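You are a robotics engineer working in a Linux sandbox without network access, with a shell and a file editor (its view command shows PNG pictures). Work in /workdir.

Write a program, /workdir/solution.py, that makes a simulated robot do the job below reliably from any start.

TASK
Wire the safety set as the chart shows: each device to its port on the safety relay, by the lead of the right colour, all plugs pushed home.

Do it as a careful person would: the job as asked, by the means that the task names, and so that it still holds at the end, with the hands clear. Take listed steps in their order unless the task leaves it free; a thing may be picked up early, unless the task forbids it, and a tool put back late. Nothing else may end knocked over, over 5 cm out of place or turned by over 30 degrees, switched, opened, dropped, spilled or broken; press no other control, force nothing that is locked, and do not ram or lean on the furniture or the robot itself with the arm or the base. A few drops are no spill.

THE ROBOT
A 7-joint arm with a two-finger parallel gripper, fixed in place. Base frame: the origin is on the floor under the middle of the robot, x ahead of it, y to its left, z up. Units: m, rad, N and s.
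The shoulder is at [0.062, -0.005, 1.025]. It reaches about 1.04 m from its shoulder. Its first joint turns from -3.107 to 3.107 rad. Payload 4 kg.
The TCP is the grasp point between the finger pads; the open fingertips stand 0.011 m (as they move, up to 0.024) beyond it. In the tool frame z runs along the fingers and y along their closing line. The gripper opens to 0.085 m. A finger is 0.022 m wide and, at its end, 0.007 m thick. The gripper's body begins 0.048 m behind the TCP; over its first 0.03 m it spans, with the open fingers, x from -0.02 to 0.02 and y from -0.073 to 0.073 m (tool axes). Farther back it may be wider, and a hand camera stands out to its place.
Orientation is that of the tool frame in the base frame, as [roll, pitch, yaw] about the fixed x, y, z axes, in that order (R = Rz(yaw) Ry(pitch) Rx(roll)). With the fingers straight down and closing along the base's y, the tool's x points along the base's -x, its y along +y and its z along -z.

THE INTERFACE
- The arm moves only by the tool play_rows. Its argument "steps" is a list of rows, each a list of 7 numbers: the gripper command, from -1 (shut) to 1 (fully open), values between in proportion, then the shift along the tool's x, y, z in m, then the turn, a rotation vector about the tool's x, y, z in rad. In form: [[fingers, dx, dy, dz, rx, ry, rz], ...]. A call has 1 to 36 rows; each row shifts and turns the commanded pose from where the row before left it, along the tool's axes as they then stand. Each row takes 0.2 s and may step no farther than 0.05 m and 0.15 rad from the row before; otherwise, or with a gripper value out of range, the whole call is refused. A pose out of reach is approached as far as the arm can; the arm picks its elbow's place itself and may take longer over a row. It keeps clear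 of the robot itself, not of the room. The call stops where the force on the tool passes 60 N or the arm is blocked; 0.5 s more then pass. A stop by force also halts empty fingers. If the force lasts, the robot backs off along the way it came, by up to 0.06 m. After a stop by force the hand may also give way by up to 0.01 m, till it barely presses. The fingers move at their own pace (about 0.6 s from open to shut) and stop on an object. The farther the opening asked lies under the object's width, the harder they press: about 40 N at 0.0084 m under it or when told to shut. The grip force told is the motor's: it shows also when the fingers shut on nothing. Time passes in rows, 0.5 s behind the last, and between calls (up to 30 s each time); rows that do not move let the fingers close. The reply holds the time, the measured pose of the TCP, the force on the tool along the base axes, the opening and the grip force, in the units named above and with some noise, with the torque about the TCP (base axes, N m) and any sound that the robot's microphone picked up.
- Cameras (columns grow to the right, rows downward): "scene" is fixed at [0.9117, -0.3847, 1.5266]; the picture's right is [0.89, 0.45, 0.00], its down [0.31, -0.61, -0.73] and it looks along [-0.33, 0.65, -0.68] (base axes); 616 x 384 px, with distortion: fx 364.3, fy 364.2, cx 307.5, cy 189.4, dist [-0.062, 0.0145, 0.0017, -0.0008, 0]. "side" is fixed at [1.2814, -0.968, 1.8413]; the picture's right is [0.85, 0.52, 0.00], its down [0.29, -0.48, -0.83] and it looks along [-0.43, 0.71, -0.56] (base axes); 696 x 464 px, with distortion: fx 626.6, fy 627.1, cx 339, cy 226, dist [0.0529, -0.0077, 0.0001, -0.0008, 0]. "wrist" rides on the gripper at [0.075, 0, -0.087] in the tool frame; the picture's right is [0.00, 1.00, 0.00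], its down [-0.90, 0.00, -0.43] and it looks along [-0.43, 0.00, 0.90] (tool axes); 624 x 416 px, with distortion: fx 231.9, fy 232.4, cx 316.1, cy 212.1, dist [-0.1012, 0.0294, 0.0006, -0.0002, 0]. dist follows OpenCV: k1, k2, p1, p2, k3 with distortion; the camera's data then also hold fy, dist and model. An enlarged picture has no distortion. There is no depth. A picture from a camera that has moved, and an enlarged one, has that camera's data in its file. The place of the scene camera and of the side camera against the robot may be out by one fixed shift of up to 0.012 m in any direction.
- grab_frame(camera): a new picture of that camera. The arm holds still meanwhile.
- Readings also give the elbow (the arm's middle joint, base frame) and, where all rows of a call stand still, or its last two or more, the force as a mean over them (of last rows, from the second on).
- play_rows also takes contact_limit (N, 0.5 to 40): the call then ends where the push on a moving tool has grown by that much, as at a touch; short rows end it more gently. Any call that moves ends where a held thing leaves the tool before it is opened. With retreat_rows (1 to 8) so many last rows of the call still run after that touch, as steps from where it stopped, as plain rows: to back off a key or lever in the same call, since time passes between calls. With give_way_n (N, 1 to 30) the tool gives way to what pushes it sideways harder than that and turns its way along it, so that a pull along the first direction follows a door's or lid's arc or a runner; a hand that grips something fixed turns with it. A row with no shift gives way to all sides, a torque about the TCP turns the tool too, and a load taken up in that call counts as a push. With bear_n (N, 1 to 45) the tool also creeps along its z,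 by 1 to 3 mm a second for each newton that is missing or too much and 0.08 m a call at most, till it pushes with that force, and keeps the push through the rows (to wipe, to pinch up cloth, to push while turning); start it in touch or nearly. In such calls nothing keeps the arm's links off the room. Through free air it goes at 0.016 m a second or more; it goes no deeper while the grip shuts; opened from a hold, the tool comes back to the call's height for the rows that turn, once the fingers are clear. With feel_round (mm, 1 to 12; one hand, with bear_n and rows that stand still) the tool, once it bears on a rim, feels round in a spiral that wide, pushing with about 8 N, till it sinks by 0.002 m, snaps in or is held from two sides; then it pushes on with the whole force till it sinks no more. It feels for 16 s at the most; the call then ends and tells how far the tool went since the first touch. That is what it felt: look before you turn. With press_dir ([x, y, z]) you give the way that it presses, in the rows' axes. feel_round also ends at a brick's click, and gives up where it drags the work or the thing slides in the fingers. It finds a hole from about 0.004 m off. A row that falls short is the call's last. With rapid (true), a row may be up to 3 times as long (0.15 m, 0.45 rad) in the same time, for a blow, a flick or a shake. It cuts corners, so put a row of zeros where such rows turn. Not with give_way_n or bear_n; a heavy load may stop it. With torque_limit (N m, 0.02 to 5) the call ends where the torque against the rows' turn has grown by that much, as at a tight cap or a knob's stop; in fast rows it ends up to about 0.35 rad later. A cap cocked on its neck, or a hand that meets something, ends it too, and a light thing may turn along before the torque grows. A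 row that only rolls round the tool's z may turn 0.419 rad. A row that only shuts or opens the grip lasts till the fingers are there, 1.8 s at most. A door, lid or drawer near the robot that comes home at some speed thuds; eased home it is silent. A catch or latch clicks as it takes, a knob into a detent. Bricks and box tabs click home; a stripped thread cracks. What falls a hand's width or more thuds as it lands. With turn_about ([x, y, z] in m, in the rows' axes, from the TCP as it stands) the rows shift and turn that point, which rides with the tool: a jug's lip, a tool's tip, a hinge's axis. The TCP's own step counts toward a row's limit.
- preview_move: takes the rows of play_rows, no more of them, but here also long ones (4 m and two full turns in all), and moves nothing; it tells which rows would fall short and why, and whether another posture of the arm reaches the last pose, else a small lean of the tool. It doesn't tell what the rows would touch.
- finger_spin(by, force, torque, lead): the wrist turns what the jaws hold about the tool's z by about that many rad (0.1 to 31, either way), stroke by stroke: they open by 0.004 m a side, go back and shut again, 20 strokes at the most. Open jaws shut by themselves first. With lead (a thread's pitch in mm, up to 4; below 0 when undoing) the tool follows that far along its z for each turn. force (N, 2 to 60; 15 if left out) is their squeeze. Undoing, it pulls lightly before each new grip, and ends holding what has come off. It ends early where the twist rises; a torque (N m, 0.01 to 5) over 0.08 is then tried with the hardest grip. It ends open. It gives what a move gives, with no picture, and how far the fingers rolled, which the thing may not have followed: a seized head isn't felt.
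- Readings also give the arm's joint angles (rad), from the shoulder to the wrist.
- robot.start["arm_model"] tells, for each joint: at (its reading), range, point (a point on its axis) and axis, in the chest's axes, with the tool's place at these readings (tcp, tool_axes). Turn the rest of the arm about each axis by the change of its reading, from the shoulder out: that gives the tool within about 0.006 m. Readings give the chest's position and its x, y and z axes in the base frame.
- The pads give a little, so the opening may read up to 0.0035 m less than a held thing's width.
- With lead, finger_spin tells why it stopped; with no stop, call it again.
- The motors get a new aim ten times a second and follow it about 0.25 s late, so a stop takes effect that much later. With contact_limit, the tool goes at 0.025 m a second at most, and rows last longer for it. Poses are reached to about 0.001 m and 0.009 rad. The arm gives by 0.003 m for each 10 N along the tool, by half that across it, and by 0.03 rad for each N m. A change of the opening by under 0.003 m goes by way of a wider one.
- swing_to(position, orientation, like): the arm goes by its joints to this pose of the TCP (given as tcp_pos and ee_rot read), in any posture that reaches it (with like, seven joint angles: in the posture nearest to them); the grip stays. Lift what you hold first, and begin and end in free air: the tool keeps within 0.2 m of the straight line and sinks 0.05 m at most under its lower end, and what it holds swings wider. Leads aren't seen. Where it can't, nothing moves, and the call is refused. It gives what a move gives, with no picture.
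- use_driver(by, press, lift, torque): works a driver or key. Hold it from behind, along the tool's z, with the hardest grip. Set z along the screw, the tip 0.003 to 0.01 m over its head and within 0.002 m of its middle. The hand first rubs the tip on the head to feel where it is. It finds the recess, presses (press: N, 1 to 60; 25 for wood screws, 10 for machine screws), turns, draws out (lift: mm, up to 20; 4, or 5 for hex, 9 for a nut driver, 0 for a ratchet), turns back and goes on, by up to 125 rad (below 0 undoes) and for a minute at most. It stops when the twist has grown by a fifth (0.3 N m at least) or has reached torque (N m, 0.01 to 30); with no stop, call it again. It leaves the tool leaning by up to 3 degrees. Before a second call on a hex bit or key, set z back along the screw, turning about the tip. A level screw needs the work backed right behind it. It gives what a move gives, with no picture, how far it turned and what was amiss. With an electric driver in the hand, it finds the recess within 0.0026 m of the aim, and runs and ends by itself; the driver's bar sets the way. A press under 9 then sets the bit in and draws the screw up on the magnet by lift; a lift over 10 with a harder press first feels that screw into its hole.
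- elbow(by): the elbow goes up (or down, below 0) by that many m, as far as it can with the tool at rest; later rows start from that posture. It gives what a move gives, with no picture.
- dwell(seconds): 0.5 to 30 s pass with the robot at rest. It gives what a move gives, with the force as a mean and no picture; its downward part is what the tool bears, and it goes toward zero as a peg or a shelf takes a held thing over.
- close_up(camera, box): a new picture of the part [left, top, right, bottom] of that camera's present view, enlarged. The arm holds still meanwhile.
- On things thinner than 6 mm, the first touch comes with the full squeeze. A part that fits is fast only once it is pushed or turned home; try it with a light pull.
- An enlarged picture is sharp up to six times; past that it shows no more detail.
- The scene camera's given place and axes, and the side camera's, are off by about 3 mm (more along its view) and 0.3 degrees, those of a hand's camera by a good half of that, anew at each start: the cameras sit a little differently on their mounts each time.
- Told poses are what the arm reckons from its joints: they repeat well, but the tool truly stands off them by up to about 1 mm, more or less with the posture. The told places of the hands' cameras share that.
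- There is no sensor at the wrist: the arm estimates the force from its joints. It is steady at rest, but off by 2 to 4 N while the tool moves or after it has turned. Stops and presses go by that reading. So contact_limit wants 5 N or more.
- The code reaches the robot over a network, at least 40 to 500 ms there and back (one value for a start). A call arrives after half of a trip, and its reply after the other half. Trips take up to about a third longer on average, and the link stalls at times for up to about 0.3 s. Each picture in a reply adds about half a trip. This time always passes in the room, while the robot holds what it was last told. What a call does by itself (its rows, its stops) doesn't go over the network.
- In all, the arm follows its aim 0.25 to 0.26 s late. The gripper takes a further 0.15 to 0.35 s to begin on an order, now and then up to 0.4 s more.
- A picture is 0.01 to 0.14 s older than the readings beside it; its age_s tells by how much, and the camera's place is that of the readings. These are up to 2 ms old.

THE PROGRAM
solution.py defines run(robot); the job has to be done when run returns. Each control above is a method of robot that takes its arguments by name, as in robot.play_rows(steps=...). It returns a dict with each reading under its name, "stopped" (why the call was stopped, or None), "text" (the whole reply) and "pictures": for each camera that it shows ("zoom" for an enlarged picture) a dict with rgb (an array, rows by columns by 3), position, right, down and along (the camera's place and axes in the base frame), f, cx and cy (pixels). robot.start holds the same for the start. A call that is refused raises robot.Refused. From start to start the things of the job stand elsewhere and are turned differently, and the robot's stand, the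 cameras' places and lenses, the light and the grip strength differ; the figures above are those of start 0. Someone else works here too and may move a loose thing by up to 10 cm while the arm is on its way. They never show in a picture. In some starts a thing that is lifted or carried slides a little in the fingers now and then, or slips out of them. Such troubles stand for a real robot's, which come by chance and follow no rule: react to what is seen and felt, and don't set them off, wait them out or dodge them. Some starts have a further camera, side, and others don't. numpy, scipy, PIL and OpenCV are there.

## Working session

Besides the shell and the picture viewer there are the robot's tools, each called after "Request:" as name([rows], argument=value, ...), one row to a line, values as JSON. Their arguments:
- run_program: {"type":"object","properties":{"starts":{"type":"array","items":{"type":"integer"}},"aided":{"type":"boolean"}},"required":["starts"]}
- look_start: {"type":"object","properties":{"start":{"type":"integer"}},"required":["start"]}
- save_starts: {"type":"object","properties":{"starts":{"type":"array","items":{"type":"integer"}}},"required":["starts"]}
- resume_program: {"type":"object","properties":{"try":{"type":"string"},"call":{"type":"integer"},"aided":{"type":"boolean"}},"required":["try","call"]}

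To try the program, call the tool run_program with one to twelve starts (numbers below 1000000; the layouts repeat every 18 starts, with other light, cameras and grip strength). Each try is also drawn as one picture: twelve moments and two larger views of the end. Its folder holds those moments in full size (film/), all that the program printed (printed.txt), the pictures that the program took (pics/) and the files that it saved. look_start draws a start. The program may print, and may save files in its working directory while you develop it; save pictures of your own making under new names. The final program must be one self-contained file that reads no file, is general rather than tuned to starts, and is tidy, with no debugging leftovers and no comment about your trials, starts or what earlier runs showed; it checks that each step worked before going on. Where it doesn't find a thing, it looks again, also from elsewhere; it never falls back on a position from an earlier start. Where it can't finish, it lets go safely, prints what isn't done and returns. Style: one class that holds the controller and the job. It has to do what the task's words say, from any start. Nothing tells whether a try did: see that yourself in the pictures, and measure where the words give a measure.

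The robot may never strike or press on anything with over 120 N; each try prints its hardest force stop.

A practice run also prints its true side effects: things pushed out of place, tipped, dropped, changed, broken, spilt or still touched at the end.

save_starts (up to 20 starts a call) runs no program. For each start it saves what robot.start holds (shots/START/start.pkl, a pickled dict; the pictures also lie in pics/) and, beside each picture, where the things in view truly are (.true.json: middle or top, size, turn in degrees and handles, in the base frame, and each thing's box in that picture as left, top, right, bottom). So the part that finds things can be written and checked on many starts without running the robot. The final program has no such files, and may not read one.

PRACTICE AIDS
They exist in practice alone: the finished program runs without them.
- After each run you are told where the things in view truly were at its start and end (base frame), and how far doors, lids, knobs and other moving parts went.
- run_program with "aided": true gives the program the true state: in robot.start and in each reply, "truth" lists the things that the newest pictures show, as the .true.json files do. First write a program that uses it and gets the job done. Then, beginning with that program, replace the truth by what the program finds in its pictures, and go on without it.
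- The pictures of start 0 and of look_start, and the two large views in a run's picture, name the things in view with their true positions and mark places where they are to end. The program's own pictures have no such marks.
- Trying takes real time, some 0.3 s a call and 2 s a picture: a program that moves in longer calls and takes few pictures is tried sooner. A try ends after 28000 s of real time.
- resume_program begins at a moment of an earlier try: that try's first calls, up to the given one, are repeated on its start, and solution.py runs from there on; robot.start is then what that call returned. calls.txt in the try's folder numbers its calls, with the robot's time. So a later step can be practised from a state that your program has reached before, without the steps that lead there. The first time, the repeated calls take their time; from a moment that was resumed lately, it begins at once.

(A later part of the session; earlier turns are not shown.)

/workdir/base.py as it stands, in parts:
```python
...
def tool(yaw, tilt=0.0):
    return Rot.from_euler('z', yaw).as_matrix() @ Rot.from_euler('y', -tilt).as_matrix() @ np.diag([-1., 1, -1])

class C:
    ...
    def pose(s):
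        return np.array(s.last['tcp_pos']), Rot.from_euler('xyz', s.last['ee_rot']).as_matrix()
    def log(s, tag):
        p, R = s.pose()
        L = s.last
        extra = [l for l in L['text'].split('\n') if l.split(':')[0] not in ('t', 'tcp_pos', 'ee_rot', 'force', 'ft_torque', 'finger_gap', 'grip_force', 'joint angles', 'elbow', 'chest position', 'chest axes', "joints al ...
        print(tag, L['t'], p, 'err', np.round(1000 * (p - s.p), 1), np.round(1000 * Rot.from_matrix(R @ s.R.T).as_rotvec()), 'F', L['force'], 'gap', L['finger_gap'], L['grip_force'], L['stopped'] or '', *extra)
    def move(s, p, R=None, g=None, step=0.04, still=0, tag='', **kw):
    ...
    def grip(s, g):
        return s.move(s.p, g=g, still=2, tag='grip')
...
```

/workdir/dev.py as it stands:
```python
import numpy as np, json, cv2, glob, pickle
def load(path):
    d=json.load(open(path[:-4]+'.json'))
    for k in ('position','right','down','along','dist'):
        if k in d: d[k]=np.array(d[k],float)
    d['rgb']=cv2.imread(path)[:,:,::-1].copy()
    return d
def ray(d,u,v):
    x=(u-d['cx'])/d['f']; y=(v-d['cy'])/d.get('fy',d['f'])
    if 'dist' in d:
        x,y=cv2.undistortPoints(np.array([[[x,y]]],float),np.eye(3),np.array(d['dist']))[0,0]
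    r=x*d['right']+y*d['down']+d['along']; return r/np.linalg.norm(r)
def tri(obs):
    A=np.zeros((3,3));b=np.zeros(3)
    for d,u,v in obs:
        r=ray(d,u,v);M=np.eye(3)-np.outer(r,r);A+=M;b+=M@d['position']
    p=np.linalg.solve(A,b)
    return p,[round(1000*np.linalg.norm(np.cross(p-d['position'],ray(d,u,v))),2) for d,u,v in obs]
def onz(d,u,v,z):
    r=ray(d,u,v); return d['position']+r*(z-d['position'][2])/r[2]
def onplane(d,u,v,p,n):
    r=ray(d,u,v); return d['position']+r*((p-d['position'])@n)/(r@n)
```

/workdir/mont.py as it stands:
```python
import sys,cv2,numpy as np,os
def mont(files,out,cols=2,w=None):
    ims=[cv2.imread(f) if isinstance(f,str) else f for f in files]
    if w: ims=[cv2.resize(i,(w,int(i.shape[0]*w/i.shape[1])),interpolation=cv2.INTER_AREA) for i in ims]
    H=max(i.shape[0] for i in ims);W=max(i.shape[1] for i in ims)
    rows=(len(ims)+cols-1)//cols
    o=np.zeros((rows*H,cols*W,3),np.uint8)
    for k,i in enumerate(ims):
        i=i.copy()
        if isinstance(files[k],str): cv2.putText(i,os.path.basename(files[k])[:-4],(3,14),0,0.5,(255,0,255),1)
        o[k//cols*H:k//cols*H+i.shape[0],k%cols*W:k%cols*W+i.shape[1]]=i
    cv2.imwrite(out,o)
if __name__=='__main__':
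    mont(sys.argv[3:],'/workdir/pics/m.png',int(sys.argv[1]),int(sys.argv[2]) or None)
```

Request:
run_program(starts=[1])

```text
start 1: the program ran to its end; ended at 43 s after 33 calls; force stops 0; side effects: none; picture: runs/006_start1/film.png
truly, at the start (base frame, m): yellow lead middle [0.418, -0.279, 0.743]; yellow plug middle [0.531, -0.274, 0.748], turned -102.0 degrees; yellow plug middle [0.519, -0.328, 0.748], turned -102.0 degrees; blue lead middle [0.38, 0.488, 0.743]; blue plug middle [0.493, 0.484, 0.748], turned -106.0 degrees; blue plug middle [0.478, 0.431, 0.748], turned -106.0 degrees; red lead middle [0.531, 0.398, 0.743]; red plug middle [0.644, 0.425, 0.748], turned -103.0 degrees; red plug middle [0.631, 0.371, 0.748], turned -103.0 degrees; orange lead middle [0.388, 0.097, 0.743]; orange plug middle [0.397, 0.293, 0.748], turned 172.0 degrees; orange plug middle [0.382, -0.098, 0.748], turned 3.0 degrees; green lead middle [0.445, -0.492, 0.743]; green plug middle [0.535, -0.423, 0.748], turned -67.0 degrees; green plug middle [0.557, -0.474, 0.748], turned -67.0 degrees
truly, at the end (base frame, m): yellow lead middle [0.418, -0.279, 0.743]; yellow plug middle [0.531, -0.274, 0.748], turned -102.0 degrees; yellow plug middle [0.519, -0.328, 0.748], turned -102.0 degrees; blue lead middle [0.38, 0.488, 0.743]; blue plug middle [0.493, 0.484, 0.748], turned -106.0 degrees; blue plug middle [0.478, 0.431, 0.748], turned -106.0 degrees; red lead middle [0.531, 0.398, 0.743]; red plug middle [0.644, 0.425, 0.748], turned -103.0 degrees; red plug middle [0.631, 0.371, 0.748], turned -103.0 degrees; orange lead middle [0.362, -0.027, 0.752]; orange plug middle [0.309, 0.158, 0.748], turned 99.0 degrees; orange plug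 middle [0.483, -0.147, 0.778], turned 90.0 degrees; green lead middle [0.445, -0.492, 0.743]; green plug middle [0.535, -0.423, 0.748], turned -67.0 degrees; green plug middle [0.557, -0.474, 0.748], turned -67.0 degrees; wiring chart middle [0.777, -0.079, 0.873], turned -94.0 degrees
 gap 0.0147 40.1 
 15.5 [ 0.4355 -0.1478  0.8281] err [-0.4  0.6 -0.2] [-4.  3. -2.] F [2.5, -2.3, 0.5] gap 0.0144 39.5 
 16.9 [ 0.4548 -0.1484  0.7975] err [-1.1  0.  -0.8] [-4.  3. -4.] F [1.0, -4.0, 1.4] gap 0.0144 39.5  mean force: [1.24, -3.86, 0.14]
push 19.2 [ 0.4574 -0.1485  0.7975] err [-0.5 -0.1 -0.8] [-4.  3. -4.] F [1.5, -2.6, -0.2] gap 0.0144 39.7  mean force: [1.24, -2.82, 0.3]
push 20.6 [ 0.4598 -0.1486  0.7976] err [-0.1 -0.2 -0.7] [-4.  3. -4.] F [-1.1, -1.7, -1.2] gap 0.0144 39.2  mean force: [-0.85, -1.83, -1.25]
push 22.0 [ 0.4618 -0.148   0.7975] err [-0.1  0.4 -0.8] [-4.  3. -4.] F [0.2, -1.9, -0.9] gap 0.0144 39.8  mean force: [0.28, -1.92, -1.0]
push 23.3 [ 0.4641 -0.1479  0.7976] err [ 0.2  0.5 -0.7] [-4.  3. -4.] F [0.8, -1.4, -1.1] gap 0.0144 39.7  mean force: [0.57, -1.19, -1.24]
push 24.7 [ 0.4651 -0.1482  0.7974] err [-0.8  0.2 -0.9] [-4.  3. -4.] F [1.1, -1.6, -1.7] gap 0.0144 39.9  mean force: [0.8, -1.81, -1.66]
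push 26.1 [ 0.4663 -0.1483  0.797 ] err [-1.6  0.1 -1.3] [-4.  9. -4.] F [-1.3, -1.1, -2.6] gap 0.0144 39.5  mean force: [-1.18, -0.93, -2.02]
push 27.5 [ 0.4683 -0.1481  0.7959] err [-1.6  0.3 -2.4] [-2. 10. -4.] F [-2.6, -3.1, -5.6] gap 0.0144 39.8  mean force: [-2.1, -2.81, -5.26]
push 28.9 [ 0.4695 -0.1481  0.7959] err [-2.4  0.3 -2.4] [-0.  9. -2.] F [-3.6, -2.9, -6.4] gap 0.0144 40.1  mean force: [-3.92, -3.05, -6.0]
push 30.3 [ 0.4711 -0.148   0.7958] err [-2.8  0.4 -2.5] [-0. 11. -2.] F [-4.6, -2.6, -6.1] gap 0.0144 40.1  mean force: [-4.38, -2.57, -6.33]
push 31.7 [ 0.4721 -0.1479  0.796 ] err [-3.8  0.5 -2.3] [ 0. 12. -4.] F [-7.3, -2.8, -4.7] gap 0.0144 39.9  mean force: [-7.29, -2.86, -4.73]
push 33.1 [ 0.4726 -0.1479  0.796 ] err [-5.3  0.5 -2.3] [ 1. 14. -4.] F [-9.1, -3.1, -3.7] gap 0.0144 39.9  mean force: [-8.99, -2.93, -4.1]
push 34.4 [ 0.4734 -0.1479  0.7962] err [-6.5  0.5 -2.1] [ 1. 16. -4.] F [-11.4, -2.7, -3.2] gap 0.0144 39.8  mean force: [-11.34, -2.7, -3.47]
push 35.9 [ 0.4763 -0.148   0.7962] err [-5.6  0.4 -2.1] [ 1. 16. -4.] F [-9.4, -2.9, -2.0] gap 0.0144 39.6  mean force: [-9.4, -2.63, -2.09] heard: snap
push 37.3 [ 0.4776 -0.1481  0.7961] err [-6.3  0.3 -2.2] [ 1. 17. -4.] F [-11.4, -2.0, -1.8] gap 0.0144 40.1  mean force: [-11.39, -1.98, -1.66]
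grip 39.9 [ 0.4776 -0.1481  0.7961] err [-6.3  0.3 -2.2] [ 1. 19. -4.] F [0.0, -2.6, -0.8] gap 0.0252 0.1  mean force: [-0.44, -2.7, -1.14]
 41.7 [ 0.4836 -0.1482  0.8783] err [-0.3  0.2  0. ] [ 2. -2. -4.] F [1.0, -1.0, -0.9] gap 0.0252 0.1
```

```bash
cd /workdir/runs/006_start1/; head -9 printed.txt; cd pics; ls *.png; python3 /workdir/mont.py 3 0 $(ls *.png | grep -v ^000)
```

```text
 3.1 [ 0.3841 -0.0935  0.866 ] err [-0.3 -0.5  0. ] [ 7.  3. -2.] F [-3.3, 3.4, -0.5] gap 0.0345 0.0 
 4.7 [ 0.3843 -0.0926  0.8659] err [-0.1  0.4 -0.1] [4. 1. 2.] F [-3.4, 4.1, 0.3] gap 0.0345 0.2  mean force: [-3.47, 4.08, 0.33]
 6.1 [ 0.3838 -0.0929  0.7856] err [-0.6  0.1 -0.4] [0. 1. 2.] F [-2.1, 2.3, -0.3] gap 0.0345 0.1 
 8.3 [ 0.3842 -0.0931  0.7656] err [-0.2 -0.1 -0.4] [0. 1. 2.] F [0.3, -0.3, -0.5] gap 0.0345 0.1 
grip 10.3 [ 0.3843 -0.0932  0.7659] err [-0.1 -0.2 -0.1] [0. 1. 2.] F [0.1, -0.4, -1.4] gap 0.0147 40.0  mean force: [0.18, -0.46, -1.11]
 11.9 [ 0.3839 -0.0925  0.8159] err [-0.5  0.5 -0.1] [-2. -2.  2.] F [0.6, 1.8, 0.0] gap 0.0147 40.1 
 15.5 [ 0.4355 -0.1478  0.8281] err [-0.4  0.6 -0.2] [-4.  3. -2.] F [2.5, -2.3, 0.5] gap 0.0144 39.5 
 16.9 [ 0.4548 -0.1484  0.7975] err [-1.1  0.  -0.8] [-4.  3. -4.] F [1.0, -4.0, 1.4] gap 0.0144 39.5  mean force: [1.24, -3.86, 0.14]
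push 19.2 [ 0.4574 -0.1485  0.7975] err [-0.5 -0.1 -0.8] [-4.  3. -4.] F [1.5, -2.6, -0.2] gap 0.0144 39.7  mean force: [1.24, -2.82, 0.3]
000_scene.png
000_side.png
000_wrist.png
005_wrist.png
008_zoom.png
011_zoom.png
015_wrist.png
016_zoom.png
034_zoom.png
037_zoom.png
039_wrist.png
040_zoom.png
```

View /workdir/pics/m.png

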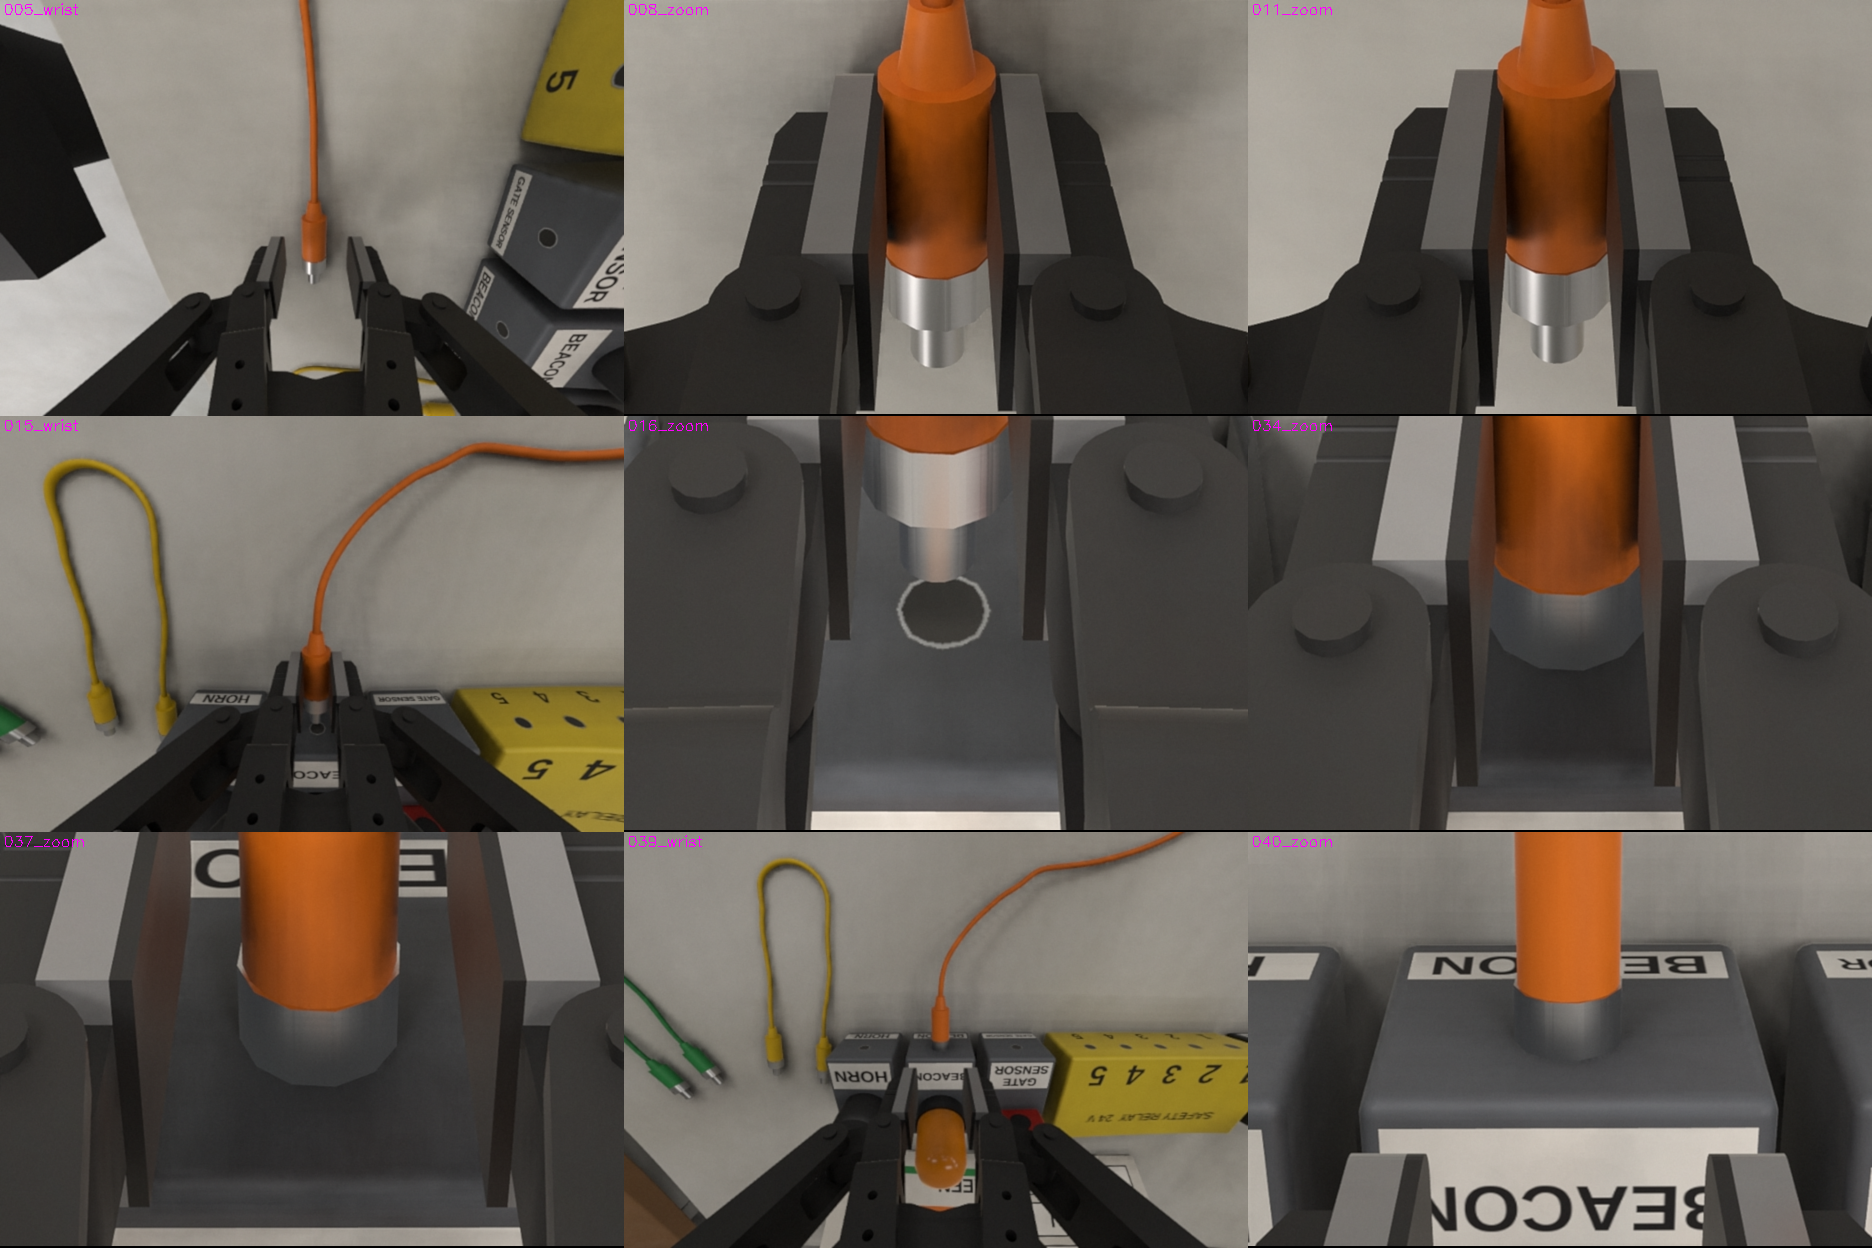

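View /workdir/runs/006_start1/film.png

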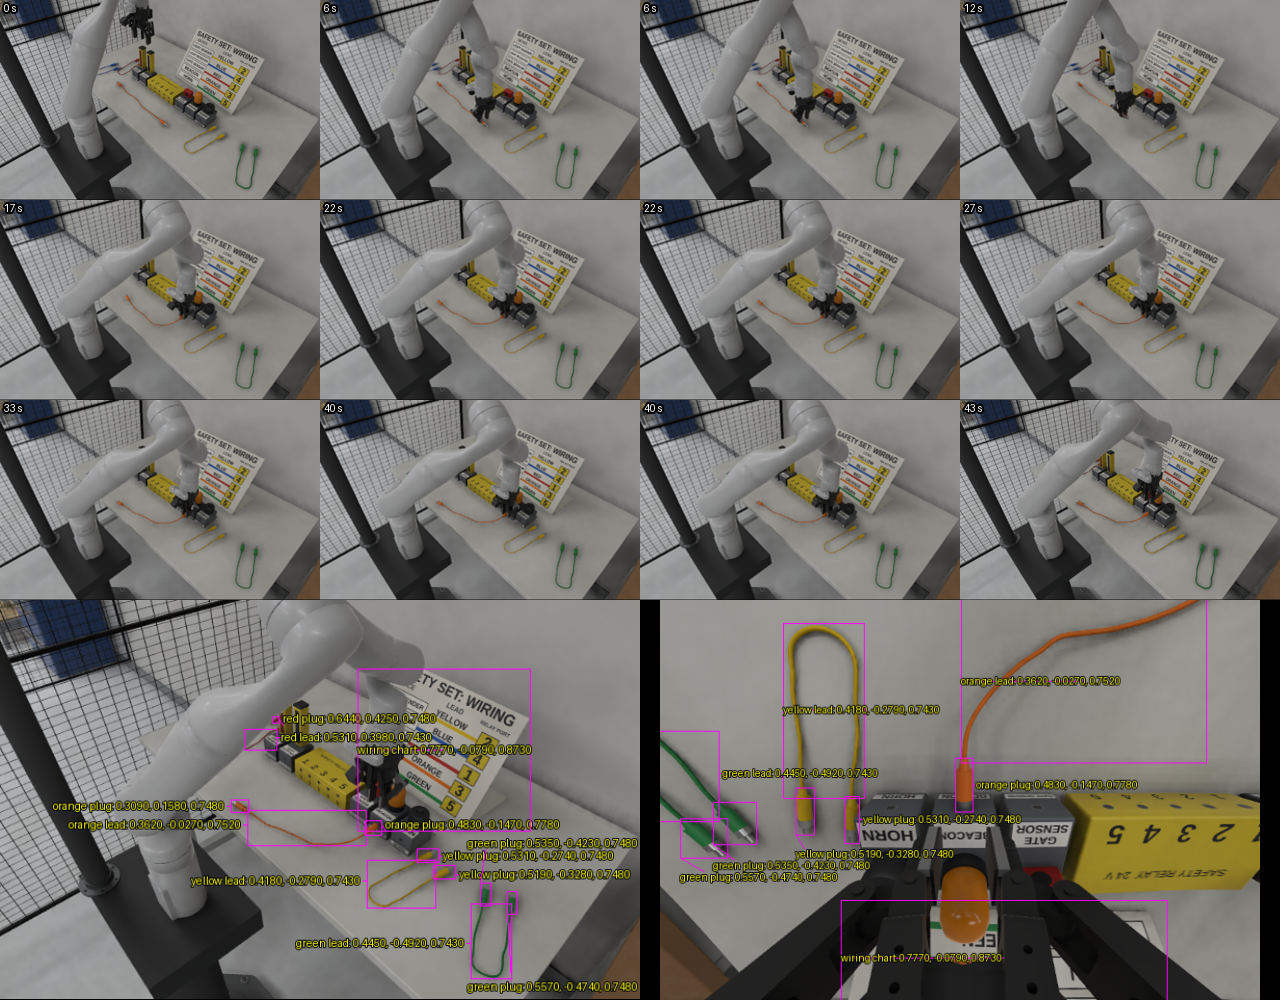

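```bash
cd /workdir; cat base.py > solution.py; cat >> solution.py <<'EOF'

def run(robot):
    c = C(robot)
    yaw = np.radians(-12)
    d = np.array([np.cos(yaw), np.sin(yaw), 0])
    G = np.array([0.519, -0.328, 0.766]) - 0.006 * d
    c.move(G + [0, 0, 0.3], tool(yaw), g=-0.2)
    c.move(G + [0, 0, 0.02], still=1)
    c.move(G, step=0.005, contact_limit=8)
    c.grip(-1)
    sc = lambda: robot.close_up(camera='scene', box=[216, 60, 616, 380])
    c.move(G + [0, 0, 0.1]); sc()
    c.move(G + [0, 0, 0.2]); sc()
    c.move(G + [0, 0, 0.3]); sc()
    c.move(G + [0, 0, 0.42]); sc()
    robot.grab_frame(camera='wrist')
    c.move([0.40, -0.33, 1.186], tool(np.radians(60)), step=0.02); sc()
    c.move([0.40, -0.33, 1.08], step=0.02); sc()
    c.move([0.40, -0.2, 0.95], step=0.02); sc()
    c.move([0.44, 0.05, 0.85], tool(0), step=0.02); sc()
EOF
```

```text
(no output)
```

Request:
run_program(starts=[1])

```text
start 1: the program ran to its end; ended at 29 s after 21 calls; force stops 0; side effects: ss yellow lead b is still touched; picture: runs/007_start1/film.png
truly, at the start (base frame, m): yellow lead middle [0.418, -0.279, 0.743]; yellow plug middle [0.531, -0.274, 0.748], turned -102.0 degrees; yellow plug middle [0.519, -0.328, 0.748], turned -102.0 degrees; blue lead middle [0.38, 0.488, 0.743]; blue plug middle [0.493, 0.484, 0.748], turned -106.0 degrees; blue plug middle [0.478, 0.431, 0.748], turned -106.0 degrees; red lead middle [0.531, 0.398, 0.743]; red plug middle [0.644, 0.425, 0.748], turned -103.0 degrees; red plug middle [0.631, 0.371, 0.748], turned -103.0 degrees; orange lead middle [0.388, 0.097, 0.743]; orange plug middle [0.397, 0.293, 0.748], turned 172.0 degrees; orange plug middle [0.382, -0.098, 0.748], turned 3.0 degrees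; green lead middle [0.445, -0.492, 0.743]; green plug middle [0.535, -0.423, 0.748], turned -67.0 degrees; green plug middle [0.557, -0.474, 0.748], turned -67.0 degrees
truly, at the end (base frame, m): yellow lead middle [0.576, -0.207, 0.795]; yellow plug middle [0.417, -0.237, 0.748], turned -54.0 degrees; yellow plug middle [0.744, -0.27, 0.819], turned -126.0 degrees; blue lead middle [0.38, 0.488, 0.743]; blue plug middle [0.493, 0.484, 0.748], turned -106.0 degrees; blue plug middle [0.478, 0.431, 0.748], turned -106.0 degrees; red lead middle [0.531, 0.398, 0.743]; red plug middle [0.644, 0.425, 0.748], turned -103.0 degrees; red plug middle [0.631, 0.371, 0.748], turned -103.0 degrees; orange lead middle [0.388, 0.097, 0.743]; orange plug middle [0.397, 0.293, 0.748], turned 172.0 degrees; orange plug middle [0.382, -0.098, 0.748], turned 3.0 degrees; green lead middle [0.464, -0.494, 0.743]; green plug middle [0.57, -0.461, 0.748], turned -81.0 degrees; green plug middle [0.571, -0.479, 0.748], turned -71.0 degrees; wiring chart middle [0.807, -0.067, 0.873], turned -87.0 degrees
 3.9 [ 0.5134 -0.3263  1.0671] err [0.3 0.5 1.1] [-2.  0. -3.] F [-2.5, 2.0, -0.9] gap 0.0345 0.0 
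 7.2 [ 0.5126 -0.327   0.7861] err [-0.5 -0.2  0.1] [-2.  0. -2.] F [0.8, 0.9, -2.7] gap 0.0345 0.0 
 9.0 [ 0.5131 -0.326   0.7667] err [-0.   0.8  0.7] [-2.  0. -2.] F [-0.2, -1.1, -0.1] gap 0.0345 0.1 
grip 11.0 [ 0.5131 -0.3262  0.767 ] err [-0.   0.6  1. ] [-2.  0. -2.] F [-0.6, -0.8, -0.8] gap 0.0147 40.0  mean force: [-0.55, -0.63, -0.77]
 12.6 [ 0.5128 -0.3266  0.8661] err [-0.3  0.2  0.1] [-2.  0. -2.] F [-2.4, -0.8, 0.0] gap 0.0147 39.8 
 14.7 [ 0.513  -0.3265  0.9664] err [-0.1  0.3  0.4] [-2.  0. -2.] F [-0.6, -1.8, 2.1] gap 0.0147 39.5 
 16.6 [ 0.5133 -0.3261  1.0663] err [0.2 0.7 0.3] [-2.  0. -2.] F [-1.2, -1.6, 2.5] gap 0.0147 40.2 
 18.4 [ 0.5126 -0.3253  1.1148] err [ -0.5   1.5 -71.2] [-1. -5. -3.] F [-0.7, 0.0, 1.6] gap 0.0147 39.9  out of reach, approached as far as the arm can: row 2 (row 2: joint 6, 7 at its end (1 is at the shoulder); short by 0.031 m and 0.0 rad)
 20.2 [ 0.5103 -0.3245  1.1143] err [110.3   5.5 -71.7] [    1.   -16. -1244.] F [-3.3, 0.3, 0.5] gap 0.0147 39.7  out of reach, approached as far as the arm can: row 1 (row 1: joint 6, 7 at its end (1 is at the shoulder); short by 0.011 m and 0.122 rad)
 22.6 [ 0.5113 -0.3251  1.0076] err [111.3   4.9 -72.4] [    2.   -13. -1245.] F [-0.8, 0.0, 1.6] gap 0.0147 40.0 
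 25.8 [ 0.636  -0.2848  0.8786] err [236.  -84.8 -71.4] [   -1.   -13. -1245.] F [-0.7, 0.5, 1.9] gap 0.0147 39.5 
 28.4 [ 0.7387 -0.2663  0.8378] err [ 298.7 -316.3  -12.2] [  -7.  -15. -632.] F [-3.7, -0.8, 0.3] gap 0.0147 40.5  out of reach, approached as far as the arm can: row 6 (row 6: joint 4 at its end (1 is at the shoulder); short by 0.005 m and 0.017 rad)
```

```bash
cd /workdir/runs/007_start1/pics; python3 /workdir/mont.py 3 500 $(ls *.png | grep -v ^000)
```

```text
(no output)
```

View /workdir/pics/m.png

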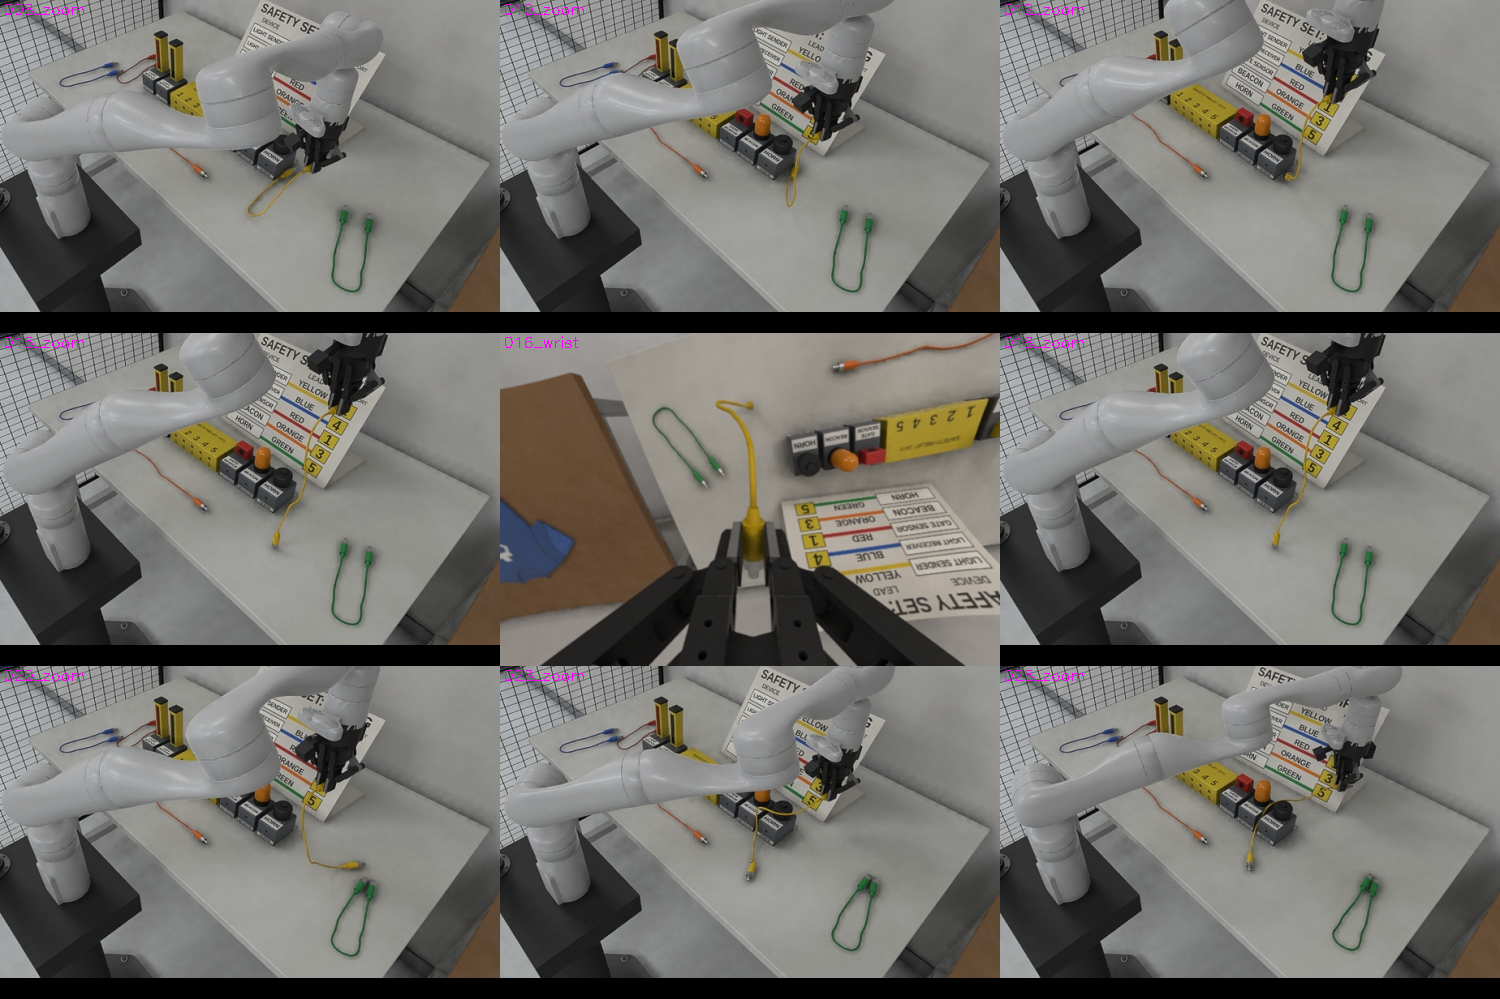

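```bash
cd /workdir; ls; ls -la --time-style=full-iso runs/006_start1/solution.py runs/006_start1/film.png runs/007_start1/solution.py runs/007_start1/film.png runs/007_start1/pics/000_scene.png; python3 -c "
import pickle,numpy as np
for s in range(18):
    d=pickle.load(open(f'shots/{s}/start.pkl','rb'))
    print(s,d['joint angles'],d['elbow'],d['arm_model']['point'][:2])
print(d['arm_model']['range'])
"
```

```text
base.py
dev.py
mont.py
pics
runs
shots
solution.py
start0
-rw-r--r-- 1 agent agent 1275293 1970-01-01 00:00:00.000000000 +0000 runs/006_start1/film.png
-rw-r--r-- 1 agent agent    3409 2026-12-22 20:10:38.529865854 +0000 runs/006_start1/solution.py
-rw-r--r-- 1 agent agent 1112220 1970-01-01 00:00:00.000000000 +0000 runs/007_start1/film.png
-rw-r--r-- 1 agent agent  337398 1970-01-01 00:00:00.000000000 +0000 runs/007_start1/pics/000_scene.png
-rw-r--r-- 1 agent agent    3287 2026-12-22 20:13:20.472389984 +0000 runs/007_start1/solution.py
0 [0.288, 0.504, 0.691, 1.442, -0.323, 1.311, -2.717] [0.26, 0.052, 1.391] [[0.06, 0.0, -0.1284], [0.0615, -0.0052, 0.0]]
1 [-0.45, 0.403, -1.105, 1.487, 0.363, 1.47, 2.482] [0.2001, -0.078, 1.414] [[0.06, 0.0, -0.1284], [0.0577, -0.0048, 0.0]]
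2 [0.005, 0.311, -0.648, 1.576, 0.192, 1.318, 2.461] [0.185, -0.0061, 1.4259] [[0.06, 0.0, -0.1284], [0.06, -0.0054, 0.0]]
3 [0.752, 0.251, -0.052, 1.443, 0.012, 1.447, 2.34] [0.14, 0.0672, 1.4319] [[0.06, 0.0, -0.1284], [0.0637, -0.0039, 0.0]]
4 [2.117, -0.84, 1.381, 1.66, 0.822, 1.651, 2.402] [0.2288, -0.2592, 1.3099] [[0.06, 0.0, -0.1284], [0.0646, 0.0028, 0.0]]
5 [0.625, 0.253, -0.058, 1.361, 0.016, 1.527, 2.459] [0.148, 0.057, 1.4317] [[0.06, 0.0, -0.1284], [0.0631, -0.0044, 0.0]]
6 [1.573, 0.36, -0.009, 1.41, 0.002, 1.37, 1.562] [0.0649, 0.148, 1.419] [[0.06, 0.0, -0.1284], [0.0654, 0.0, 0.0]]
7 [0.983, 0.297, -0.003, 1.567, 0.002, 1.278, 2.155] [0.1329, 0.099, 1.4272] [[0.06, 0.0, -0.1284], [0.0645, -0.003, 0.0]]
8 [0.716, 0.456, -0.033, 1.222, 0.014, 1.464, 2.396] [0.203, 0.1179, 1.403] [[0.06, 0.0, -0.1284], [0.0635, -0.0041, 0.0]]
9 [0.089, 0.496, 0.738, 1.354, -0.33, 1.415, -2.503] [0.264, 0.0112, 1.3931] [[0.06, 0.0, -0.1284], [0.0605, -0.0054, 0.0]]
10 [1.136, 0.297, -0.023, 1.454, 0.007, 1.389, 1.984] [0.1172, 0.109, 1.4271] [[0.06, 0.0, -0.1284], [0.0649, -0.0023, 0.0]]
11 [-0.241, 0.286, -0.897, 1.695, 0.234, 1.274, 2.435] [0.169, -0.035, 1.43] [[0.06, 0.0, -0.1284], [0.0587, -0.0052, 0.0]]
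12 [1.478, 0.363, 0.035, 1.356, -0.012, 1.422, 1.698] [0.0789, 0.1491, 1.4181] [[0.06, 0.0, -0.1284], [0.0654, -0.0005, 0.0]]
13 [1.4, 0.297, -0.033, 1.461, 0.01, 1.384, 1.709] [0.086, 0.12, 1.4271] [[0.06, 0.0, -0.1284], [0.0653, -0.0009, 0.0]]
14 [1.47, 0.269, -0.024, 1.587, 0.007, 1.286, 1.649] [0.0769, 0.1099, 1.4308] [[0.06, 0.0, -0.1284], [0.0653, -0.0005, 0.0]]
15 [0.442, 0.429, -0.243, 1.306, 0.101, 1.415, 2.464] [0.2202, 0.0689, 1.408] [[0.06, 0.0, -0.1284], [0.0623, -0.0049, 0.0]]
16 [0.213, 0.485, 0.688, 1.379, -0.305, 1.384, -2.667] [0.2571, 0.0359, 1.3948] [[0.06, 0.0, -0.1284], [0.0611, -0.0053, 0.0]]
17 [-0.41, 0.621, -0.946, 1.391, 0.503, 1.382, 2.602] [0.278, -0.103, 1.37] [[0.06, 0.0, -0.1284], [0.0579, -0.0049, 0.0]]
[[-3.05433, 3.05433], [-2.19911, 2.19911], [-3.05433, 3.05433], [0.03491, 2.53073], [-3.05433, 3.05433], [-2.04204, 2.04204], [-3.05433, 3.05433]]
```

```bash
cd /workdir; cat > t1.py <<'EOF'
from dev import *
np.set_printoptions(precision=3,suppress=True)
def project(d,P):
    q=P-d['position']; z=q@d['along']; x=q@d['right']/z; y=q@d['down']/z
    if 'dist' in d:
        k1,k2,p1,p2,k3=d['dist']; r2=x*x+y*y; k=1+r2*(k1+r2*(k2+r2*k3))
        x,y=x*k+2*p1*x*y+p2*(r2+2*x*x),y*k+p1*(r2+2*y*y)+2*p2*x*y
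    return d['cx']+d['f']*x,d['cy']+d.get('fy',d['f'])*y
ims=[]
for s in range(18):
    d=pickle.load(open(f'shots/{s}/start.pkl','rb'))['pictures']['scene']
    X,Y=np.meshgrid(np.arange(-0.3,1.2,0.002),np.arange(-1,1.3,0.002),indexing='ij')
    u,v=project(d,np.dstack([X,Y,X*0+0.80]))
    im=cv2.remap(d['rgb'],u.astype('f4'),v.astype('f4'),cv2.INTER_LINEAR).astype('f4')
    rgb=d['rgb'].reshape(-1,3).astype('f4'); g=np.median(rgb[rgb.sum(1)>250]/rgb[rgb.sum(1)>250].mean(1,keepdims=True),0)
    hsv=cv2.cvtColor(im/g/255,cv2.COLOR_RGB2HSV)
    m=((hsv[...,0]>38)&(hsv[...,0]<68)&(hsv[...,1]>0.5)&(hsv[...,2]>0.15)).astype('u1')
    m=cv2.morphologyEx(m,cv2.MORPH_CLOSE,np.ones((5,5)))
    m=cv2.morphologyEx(m,cv2.MORPH_OPEN,cv2.getStructuringElement(cv2.MORPH_ELLIPSE,(27,27)))
    n,lab,st,ce=cv2.connectedComponentsWithStats(m)
    out=[]
    for i in range(1,n):
        pts=np.argwhere(lab==i).astype('f4'); (a,b),(w,h),ang=cv2.minAreaRect(pts)
        out.append((round(-0.3+a*.002,2),round(-1+b*.002,2),round(w*.002,2),round(h*.002,2),round(ang),round(len(pts)*4e-6,4)))
    print(s,g,out)
EOF
python3 t1.py
```

```text
0 [1.06  0.988 0.953] [(0.36, 0.63, 0.06, 0.06, 45, 0.0029), (0.52, 0.38, 0.1, 0.21, 45, 0.0199)]
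1 [1.007 1.006 0.986] [(0.52, 0.05, 0.21, 0.13, 90, 0.0254), (0.95, -0.15, 0.06, 0.06, 45, 0.0026)]
2 [0.979 1.006 1.015] [(-0.28, -0.14, 0.03, 0.06, 0, 0.0018), (0.53, -0.04, 0.22, 0.12, 90, 0.0235), (0.6, 0.22, 0.15, 0.06, 67, 0.0082)]
3 [1.052 1.018 0.93 ] [(0.48, 0.42, 0.1, 0.21, 45, 0.0193), (0.81, 0.66, 0.06, 0.05, 90, 0.0025)]
4 [1.03  1.015 0.956] [(0.5, -0.07, 0.22, 0.14, 90, 0.0274), (0.58, 0.15, 0.09, 0.07, 51, 0.0057), (0.64, 0.23, 0.09, 0.08, 50, 0.0062)]
5 [1.063 1.004 0.933] [(0.51, 0.07, 0.22, 0.14, 90, 0.0275)]
6 [0.992 1.022 0.985] [(0.32, 0.73, 0.07, 0.21, 21, 0.0121), (0.47, 0.47, 0.12, 0.21, 45, 0.0225), (0.84, 0.75, 0.07, 0.06, 72, 0.0034)]
7 [1.058 1.    0.942] [(0.41, 0.56, 0.06, 0.07, 90, 0.0033), (0.52, 0.37, 0.11, 0.21, 45, 0.0222)]
8 [1.021 1.009 0.97 ] [(0.48, 0.33, 0.13, 0.22, 45, 0.0261)]
9 [1.033 1.002 0.965] [(0.55, -0.01, 0.14, 0.24, 0, 0.0265)]
10 [1.046 0.987 0.967] [(0.38, 0.49, 0.14, 0.22, 45, 0.028)]
11 [1.029 1.007 0.964] [(0.52, -0.14, 0.22, 0.14, 90, 0.0273), (0.95, -0.21, 0.06, 0.05, 45, 0.0026)]
12 [1.047 1.008 0.945] [(0.41, 0.48, 0.1, 0.21, 43, 0.0187), (0.84, 0.66, 0.06, 0.06, 45, 0.0026)]
13 [1.006 1.004 0.989] [(0.41, 0.39, 0.14, 0.21, 45, 0.0265), (0.69, 0.68, 0.06, 0.05, 45, 0.0028)]
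14 [1.053 1.004 0.944] [(0.43, 0.37, 0.12, 0.21, 45, 0.0241)]
15 [1.024 1.009 0.966] [(0.37, 0.62, 0.06, 0.19, 28, 0.0096), (0.52, 0.38, 0.11, 0.21, 45, 0.0203), (0.84, 0.73, 0.05, 0.05, 45, 0.0023)]
16 [1.022 1.009 0.97 ] [(0.49, 0.35, 0.09, 0.21, 45, 0.0183)]
17 [1.002 1.011 0.987] [(0.53, -0.04, 0.21, 0.12, 90, 0.0245), (0.61, 0.2, 0.14, 0.07, 59, 0.0089), (0.95, -0.15, 0.05, 0.05, 45, 0.0023)]
```

```bash
cd /workdir; sed -i "s/L\['stopped'\] or '', \*extra)/L['stopped'] or '', 'J', L['joint angles'], 'E', L['elbow'][2], *extra)/" base.py; cat base.py > solution.py; cat >> solution.py <<'EOF'

def run(robot):
    c = C(robot)
    P = np.array([0.42, 0.0, 1.08])
    c.move(P, tool(0))
    q = np.array(c.last['joint angles'])
    like = q.copy(); like[4] -= np.sign(q[4]) * np.pi; like[5] *= -1; like[6] -= np.sign(q[6]) * np.pi
    print('like', like)
    try:
        c.last = robot.swing_to(position=P.tolist(), orientation=[3.1416, 0, 3.1416], like=like.tolist())
        c.log('swing')
    except robot.Refused as e:
        print('refused', e); return
    c.p, c.R = c.pose()
    for p, yaw, tilt in [([0.42, 0, 0.85], 0, 0), ([0.42, 0.3, 0.85], 0, 0), ([0.35, 0.3, 0.85], 1.6, 0), ([0.35, 0.3, 0.85], 2.8, 0), ([0.35, 0.3, 0.85], 0, 0), ([0.42, -0.35, 0.85], 0, 0), ([0.35, -0.35, 0.85], -1.6, 0),
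        ([0.35, -0.35, 1.17], 0, 0), ([0.36, 0.0, 1.17], 0, 0), ([0.35, 0.35, 1.17], 0, 0), ([0.33, 0.0, 0.85], 0, 0), ([0.33, -0.3, 0.85], 0, 0), ([0.62, -0.55, 0.85], -0.5, 0.4), ([0.42, -0.35, 0.85], 0, 0), ([0.42, 0, 0.85], 0, 0)]:
        r = c.move(p, tool(yaw, tilt))
        if 'out of reach' in r['text']: c.p, c.R = c.pose()
EOF
```

```text
(no output)
```

Request:
run_program(starts=[1])

```text
start 1: the program ran to its end; ended at 2 s after 2 calls; force stops 0; side effects: none; picture: runs/008_start1/film.png
truly, at the start (base frame, m): yellow lead middle [0.418, -0.279, 0.743]; yellow plug middle [0.531, -0.274, 0.748], turned -102.0 degrees; yellow plug middle [0.519, -0.328, 0.748], turned -102.0 degrees; blue lead middle [0.38, 0.488, 0.743]; blue plug middle [0.493, 0.484, 0.748], turned -106.0 degrees; blue plug middle [0.478, 0.431, 0.748], turned -106.0 degrees; red lead middle [0.531, 0.398, 0.743]; red plug middle [0.644, 0.425, 0.748], turned -103.0 degrees; red plug middle [0.631, 0.371, 0.748], turned -103.0 degrees; orange lead middle [0.388, 0.097, 0.743]; orange plug middle [0.397, 0.293, 0.748], turned 172.0 degrees; orange plug middle [0.382, -0.098, 0.748], turned 3.0 degrees; green lead middle [0.445, -0.492, 0.743]; green plug middle [0.535, -0.423, 0.748], turned -67.0 degrees; green plug middle [0.557, -0.474, 0.748], turned -67.0 degrees
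truly, at the end (base frame, m): yellow lead middle [0.418, -0.279, 0.743]; yellow plug middle [0.531, -0.274, 0.748], turned -102.0 degrees; yellow plug middle [0.519, -0.328, 0.748], turned -102.0 degrees; blue lead middle [0.38, 0.488, 0.743]; blue plug middle [0.493, 0.484, 0.748], turned -106.0 degrees; blue plug middle [0.478, 0.431, 0.748], turned -106.0 degrees; red lead middle [0.531, 0.398, 0.743]; red plug middle [0.644, 0.425, 0.748], turned -103.0 degrees; red plug middle [0.631, 0.371, 0.748], turned -103.0 degrees; orange lead middle [0.388, 0.097, 0.743]; orange plug middle [0.397, 0.293, 0.748], turned 172.0 degrees; orange plug middle [0.382, -0.098, 0.748], turned 3.0 degrees; green lead middle [0.445, -0.492, 0.743]; green plug middle [0.535, -0.423, 0.748], turned -67.0 degrees; green plug middle [0.557, -0.474, 0.748], turned -67.0 degrees; wiring chart middle [0.777, -0.079, 0.873], turned -94.0 degrees
 1.5 [0.4199 0.0001 1.0801] err [-0.1  0.1  0.1] [ 2. -4. -2.] F [-1.0, 0.5, -0.9] gap 0.0852 0.0  J [-0.915, 0.288, -1.183, 1.599, 0.267, 1.433, 2.85] E 1.4301
like [-0.915   0.288  -1.183   1.599  -2.8746 -1.433  -0.2916]
refused it found no way there; nothing moved
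```

```bash
cd /workdir; cut -c1-330 runs/008_start1/printed.txt | head -8
```

```text
 1.5 [0.4199 0.0001 1.0801] err [-0.1  0.1  0.1] [ 2. -4. -2.] F [-1.0, 0.5, -0.9] gap 0.0852 0.0  J [-0.915, 0.288, -1.183, 1.599, 0.267, 1.433, 2.85] E 1.4301
like [-0.915   0.288  -1.183   1.599  -2.8746 -1.433  -0.2916]
refused it found no way there; nothing moved
```

```bash
cd /workdir; cat >> base.py <<'EOF'

def fk(start, q):
    m = start['arm_model']
    R, t = np.eye(3), np.array(start['chest position'], float)
    pts = []
    for p, a, d in zip(np.array(m['point']), np.array(m['axis']), np.array(q) - m['at']):
        pts.append(R @ p + t)
        Rj = Rot.from_rotvec(a / np.linalg.norm(a) * d).as_matrix()
        t = t + R @ (p - Rj @ p); R = R @ Rj
    return R @ m['tcp'] + t, R @ np.array(m['tool_axes']).T, np.array(pts)
EOF
python3 - <<'EOF'
from base import *
d=pickle.load(open('shots/1/start.pkl','rb'))
p,R,pts=fk(d,[-0.915, 0.288, -1.183, 1.599, 0.267, 1.433, 2.85]); print(p,R,pts,sep='\n')
d0=pickle.load(open('shots/6/start.pkl','rb'))
p,R,pts=fk(d0,[-0.915, 0.288, -1.183, 1.599, 0.267, 1.433, 2.85]); print(p,R,sep='\n')
print(fk(d,np.zeros(7))[2],fk(d,np.zeros(7))[0])
for q in ([-0.6,0.3,-0.7,1.7,0.5,0.3,2.6],[-0.6,0.3,-0.7,1.7,0.5-np.pi,-0.3,2.6-np.pi],[-0.6,0.2,-0.7,1.8,0.5,0.25,2.6],[-0.6,0.0,-0.6,1.9,0.5,0.25,2.6]):
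    p,R,pts=fk(d,q); print(p,R[:,2],R[:,0],pts[3],pts[5])
EOF
```

```text
[0.4196 0.0003 1.0799]
[[-1.      0.0017  0.0025]
 [ 0.0017  1.      0.0024]
 [-0.0025  0.0024 -1.    ]]
[[ 0.0599  0.0001  0.8964]
 [ 0.0557 -0.0032  1.0248]
 [ 0.087  -0.0544  1.2266]
 [ 0.1219 -0.0958  1.43  ]
 [ 0.3183 -0.0308  1.4036]
 [ 0.4188 -0.0005  1.3894]
 [ 0.4191  0.      1.2219]]
[0.4197 0.0001 1.0798]
[[-1.      0.0019  0.0025]
 [ 0.0019  1.      0.0023]
 [-0.0025  0.0023 -1.    ]]
[[ 0.0599  0.0001  0.8964]
 [ 0.0599 -0.0052  1.0248]
 [ 0.0598 -0.0116  1.2352]
 [ 0.0598 -0.0053  1.4456]
 [ 0.0598  0.0011  1.654 ]
 [ 0.0598  0.0013  1.76  ]
 [ 0.0599  0.0014  1.9275]] [0.06   0.0015 2.0695]
[ 0.6945 -0.0126  1.1353] [ 0.8017  0.0339 -0.5968] [-0.5932  0.1682 -0.7873] [ 0.1554 -0.0735  1.428 ] [ 0.4464 -0.0232  1.32  ]
[ 0.6947 -0.0133  1.1356] [ 0.8016  0.0338 -0.5969] [-0.5933  0.1682 -0.7872] [ 0.1554 -0.0735  1.428 ] [ 0.4465 -0.0236  1.3202]
[0.6634 0.0061 1.1446] [ 0.8184  0.0285 -0.574 ] [-0.5734  0.1084 -0.8121] [ 0.1217 -0.0505  1.438 ] [ 0.4101 -0.0028  1.3223]
[ 0.6127 -0.0332  1.1833] [ 0.8468 -0.1184 -0.5187] [-0.516   0.0543 -0.8549] [ 0.0532 -0.0032  1.4456] [0.3507 0.0034 1.3439]
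```

```bash
cd /workdir; cat base.py > solution.py; cat >> solution.py <<'EOF'

def run(robot):
    c = C(robot)
    for q in ([-0.6, 0.2, -0.7, 1.85, 0.55, 0.25, 2.6], [-0.6, 0.2, -0.7, 1.85, 0.55 - np.pi, -0.25, 2.6 - np.pi]):
        p, R, _ = fk(robot.start, q)
        try:
            c.last = robot.swing_to(position=p.tolist(), orientation=Rot.from_matrix(R).as_euler('xyz').tolist(), like=q)
            c.p, c.R = p, R
            c.log('swing')
        except robot.Refused as e:
            print('refused', e); return
    for p, yaw, tilt in [([0.42, 0, 1.08], 0, 0), ([0.42, 0, 0.85], 0, 0), ([0.42, 0.3, 0.85], 0, 0), ([0.35, 0.3, 0.85], 1.6, 0), ([0.35, 0.3, 0.85], 2.8, 0), ([0.35, 0.3, 0.85], 0, 0), ([0.42, -0.35, 0.85], 0, 0), ([0.35, -0.35, 0.85], -1.6, 0),
        ([0.35, -0.35, 1.17], 0, 0), ([0.36, 0.0, 1.17], 0, 0), ([0.35, 0.35, 1.17], 0, 0), ([0.33, 0.0, 0.85], 0, 0), ([0.33, -0.3, 0.85], 0, 0), ([0.62, -0.55, 0.85], -0.5, 0.4), ([0.42, -0.35, 0.85], 0, 0), ([0.42, 0, 0.85], 0, 0)]:
        r = c.move(p, tool(yaw, tilt))
        if 'out of reach' in r['text']: c.p, c.R = c.pose()
EOF
```

```text
(no output)
```

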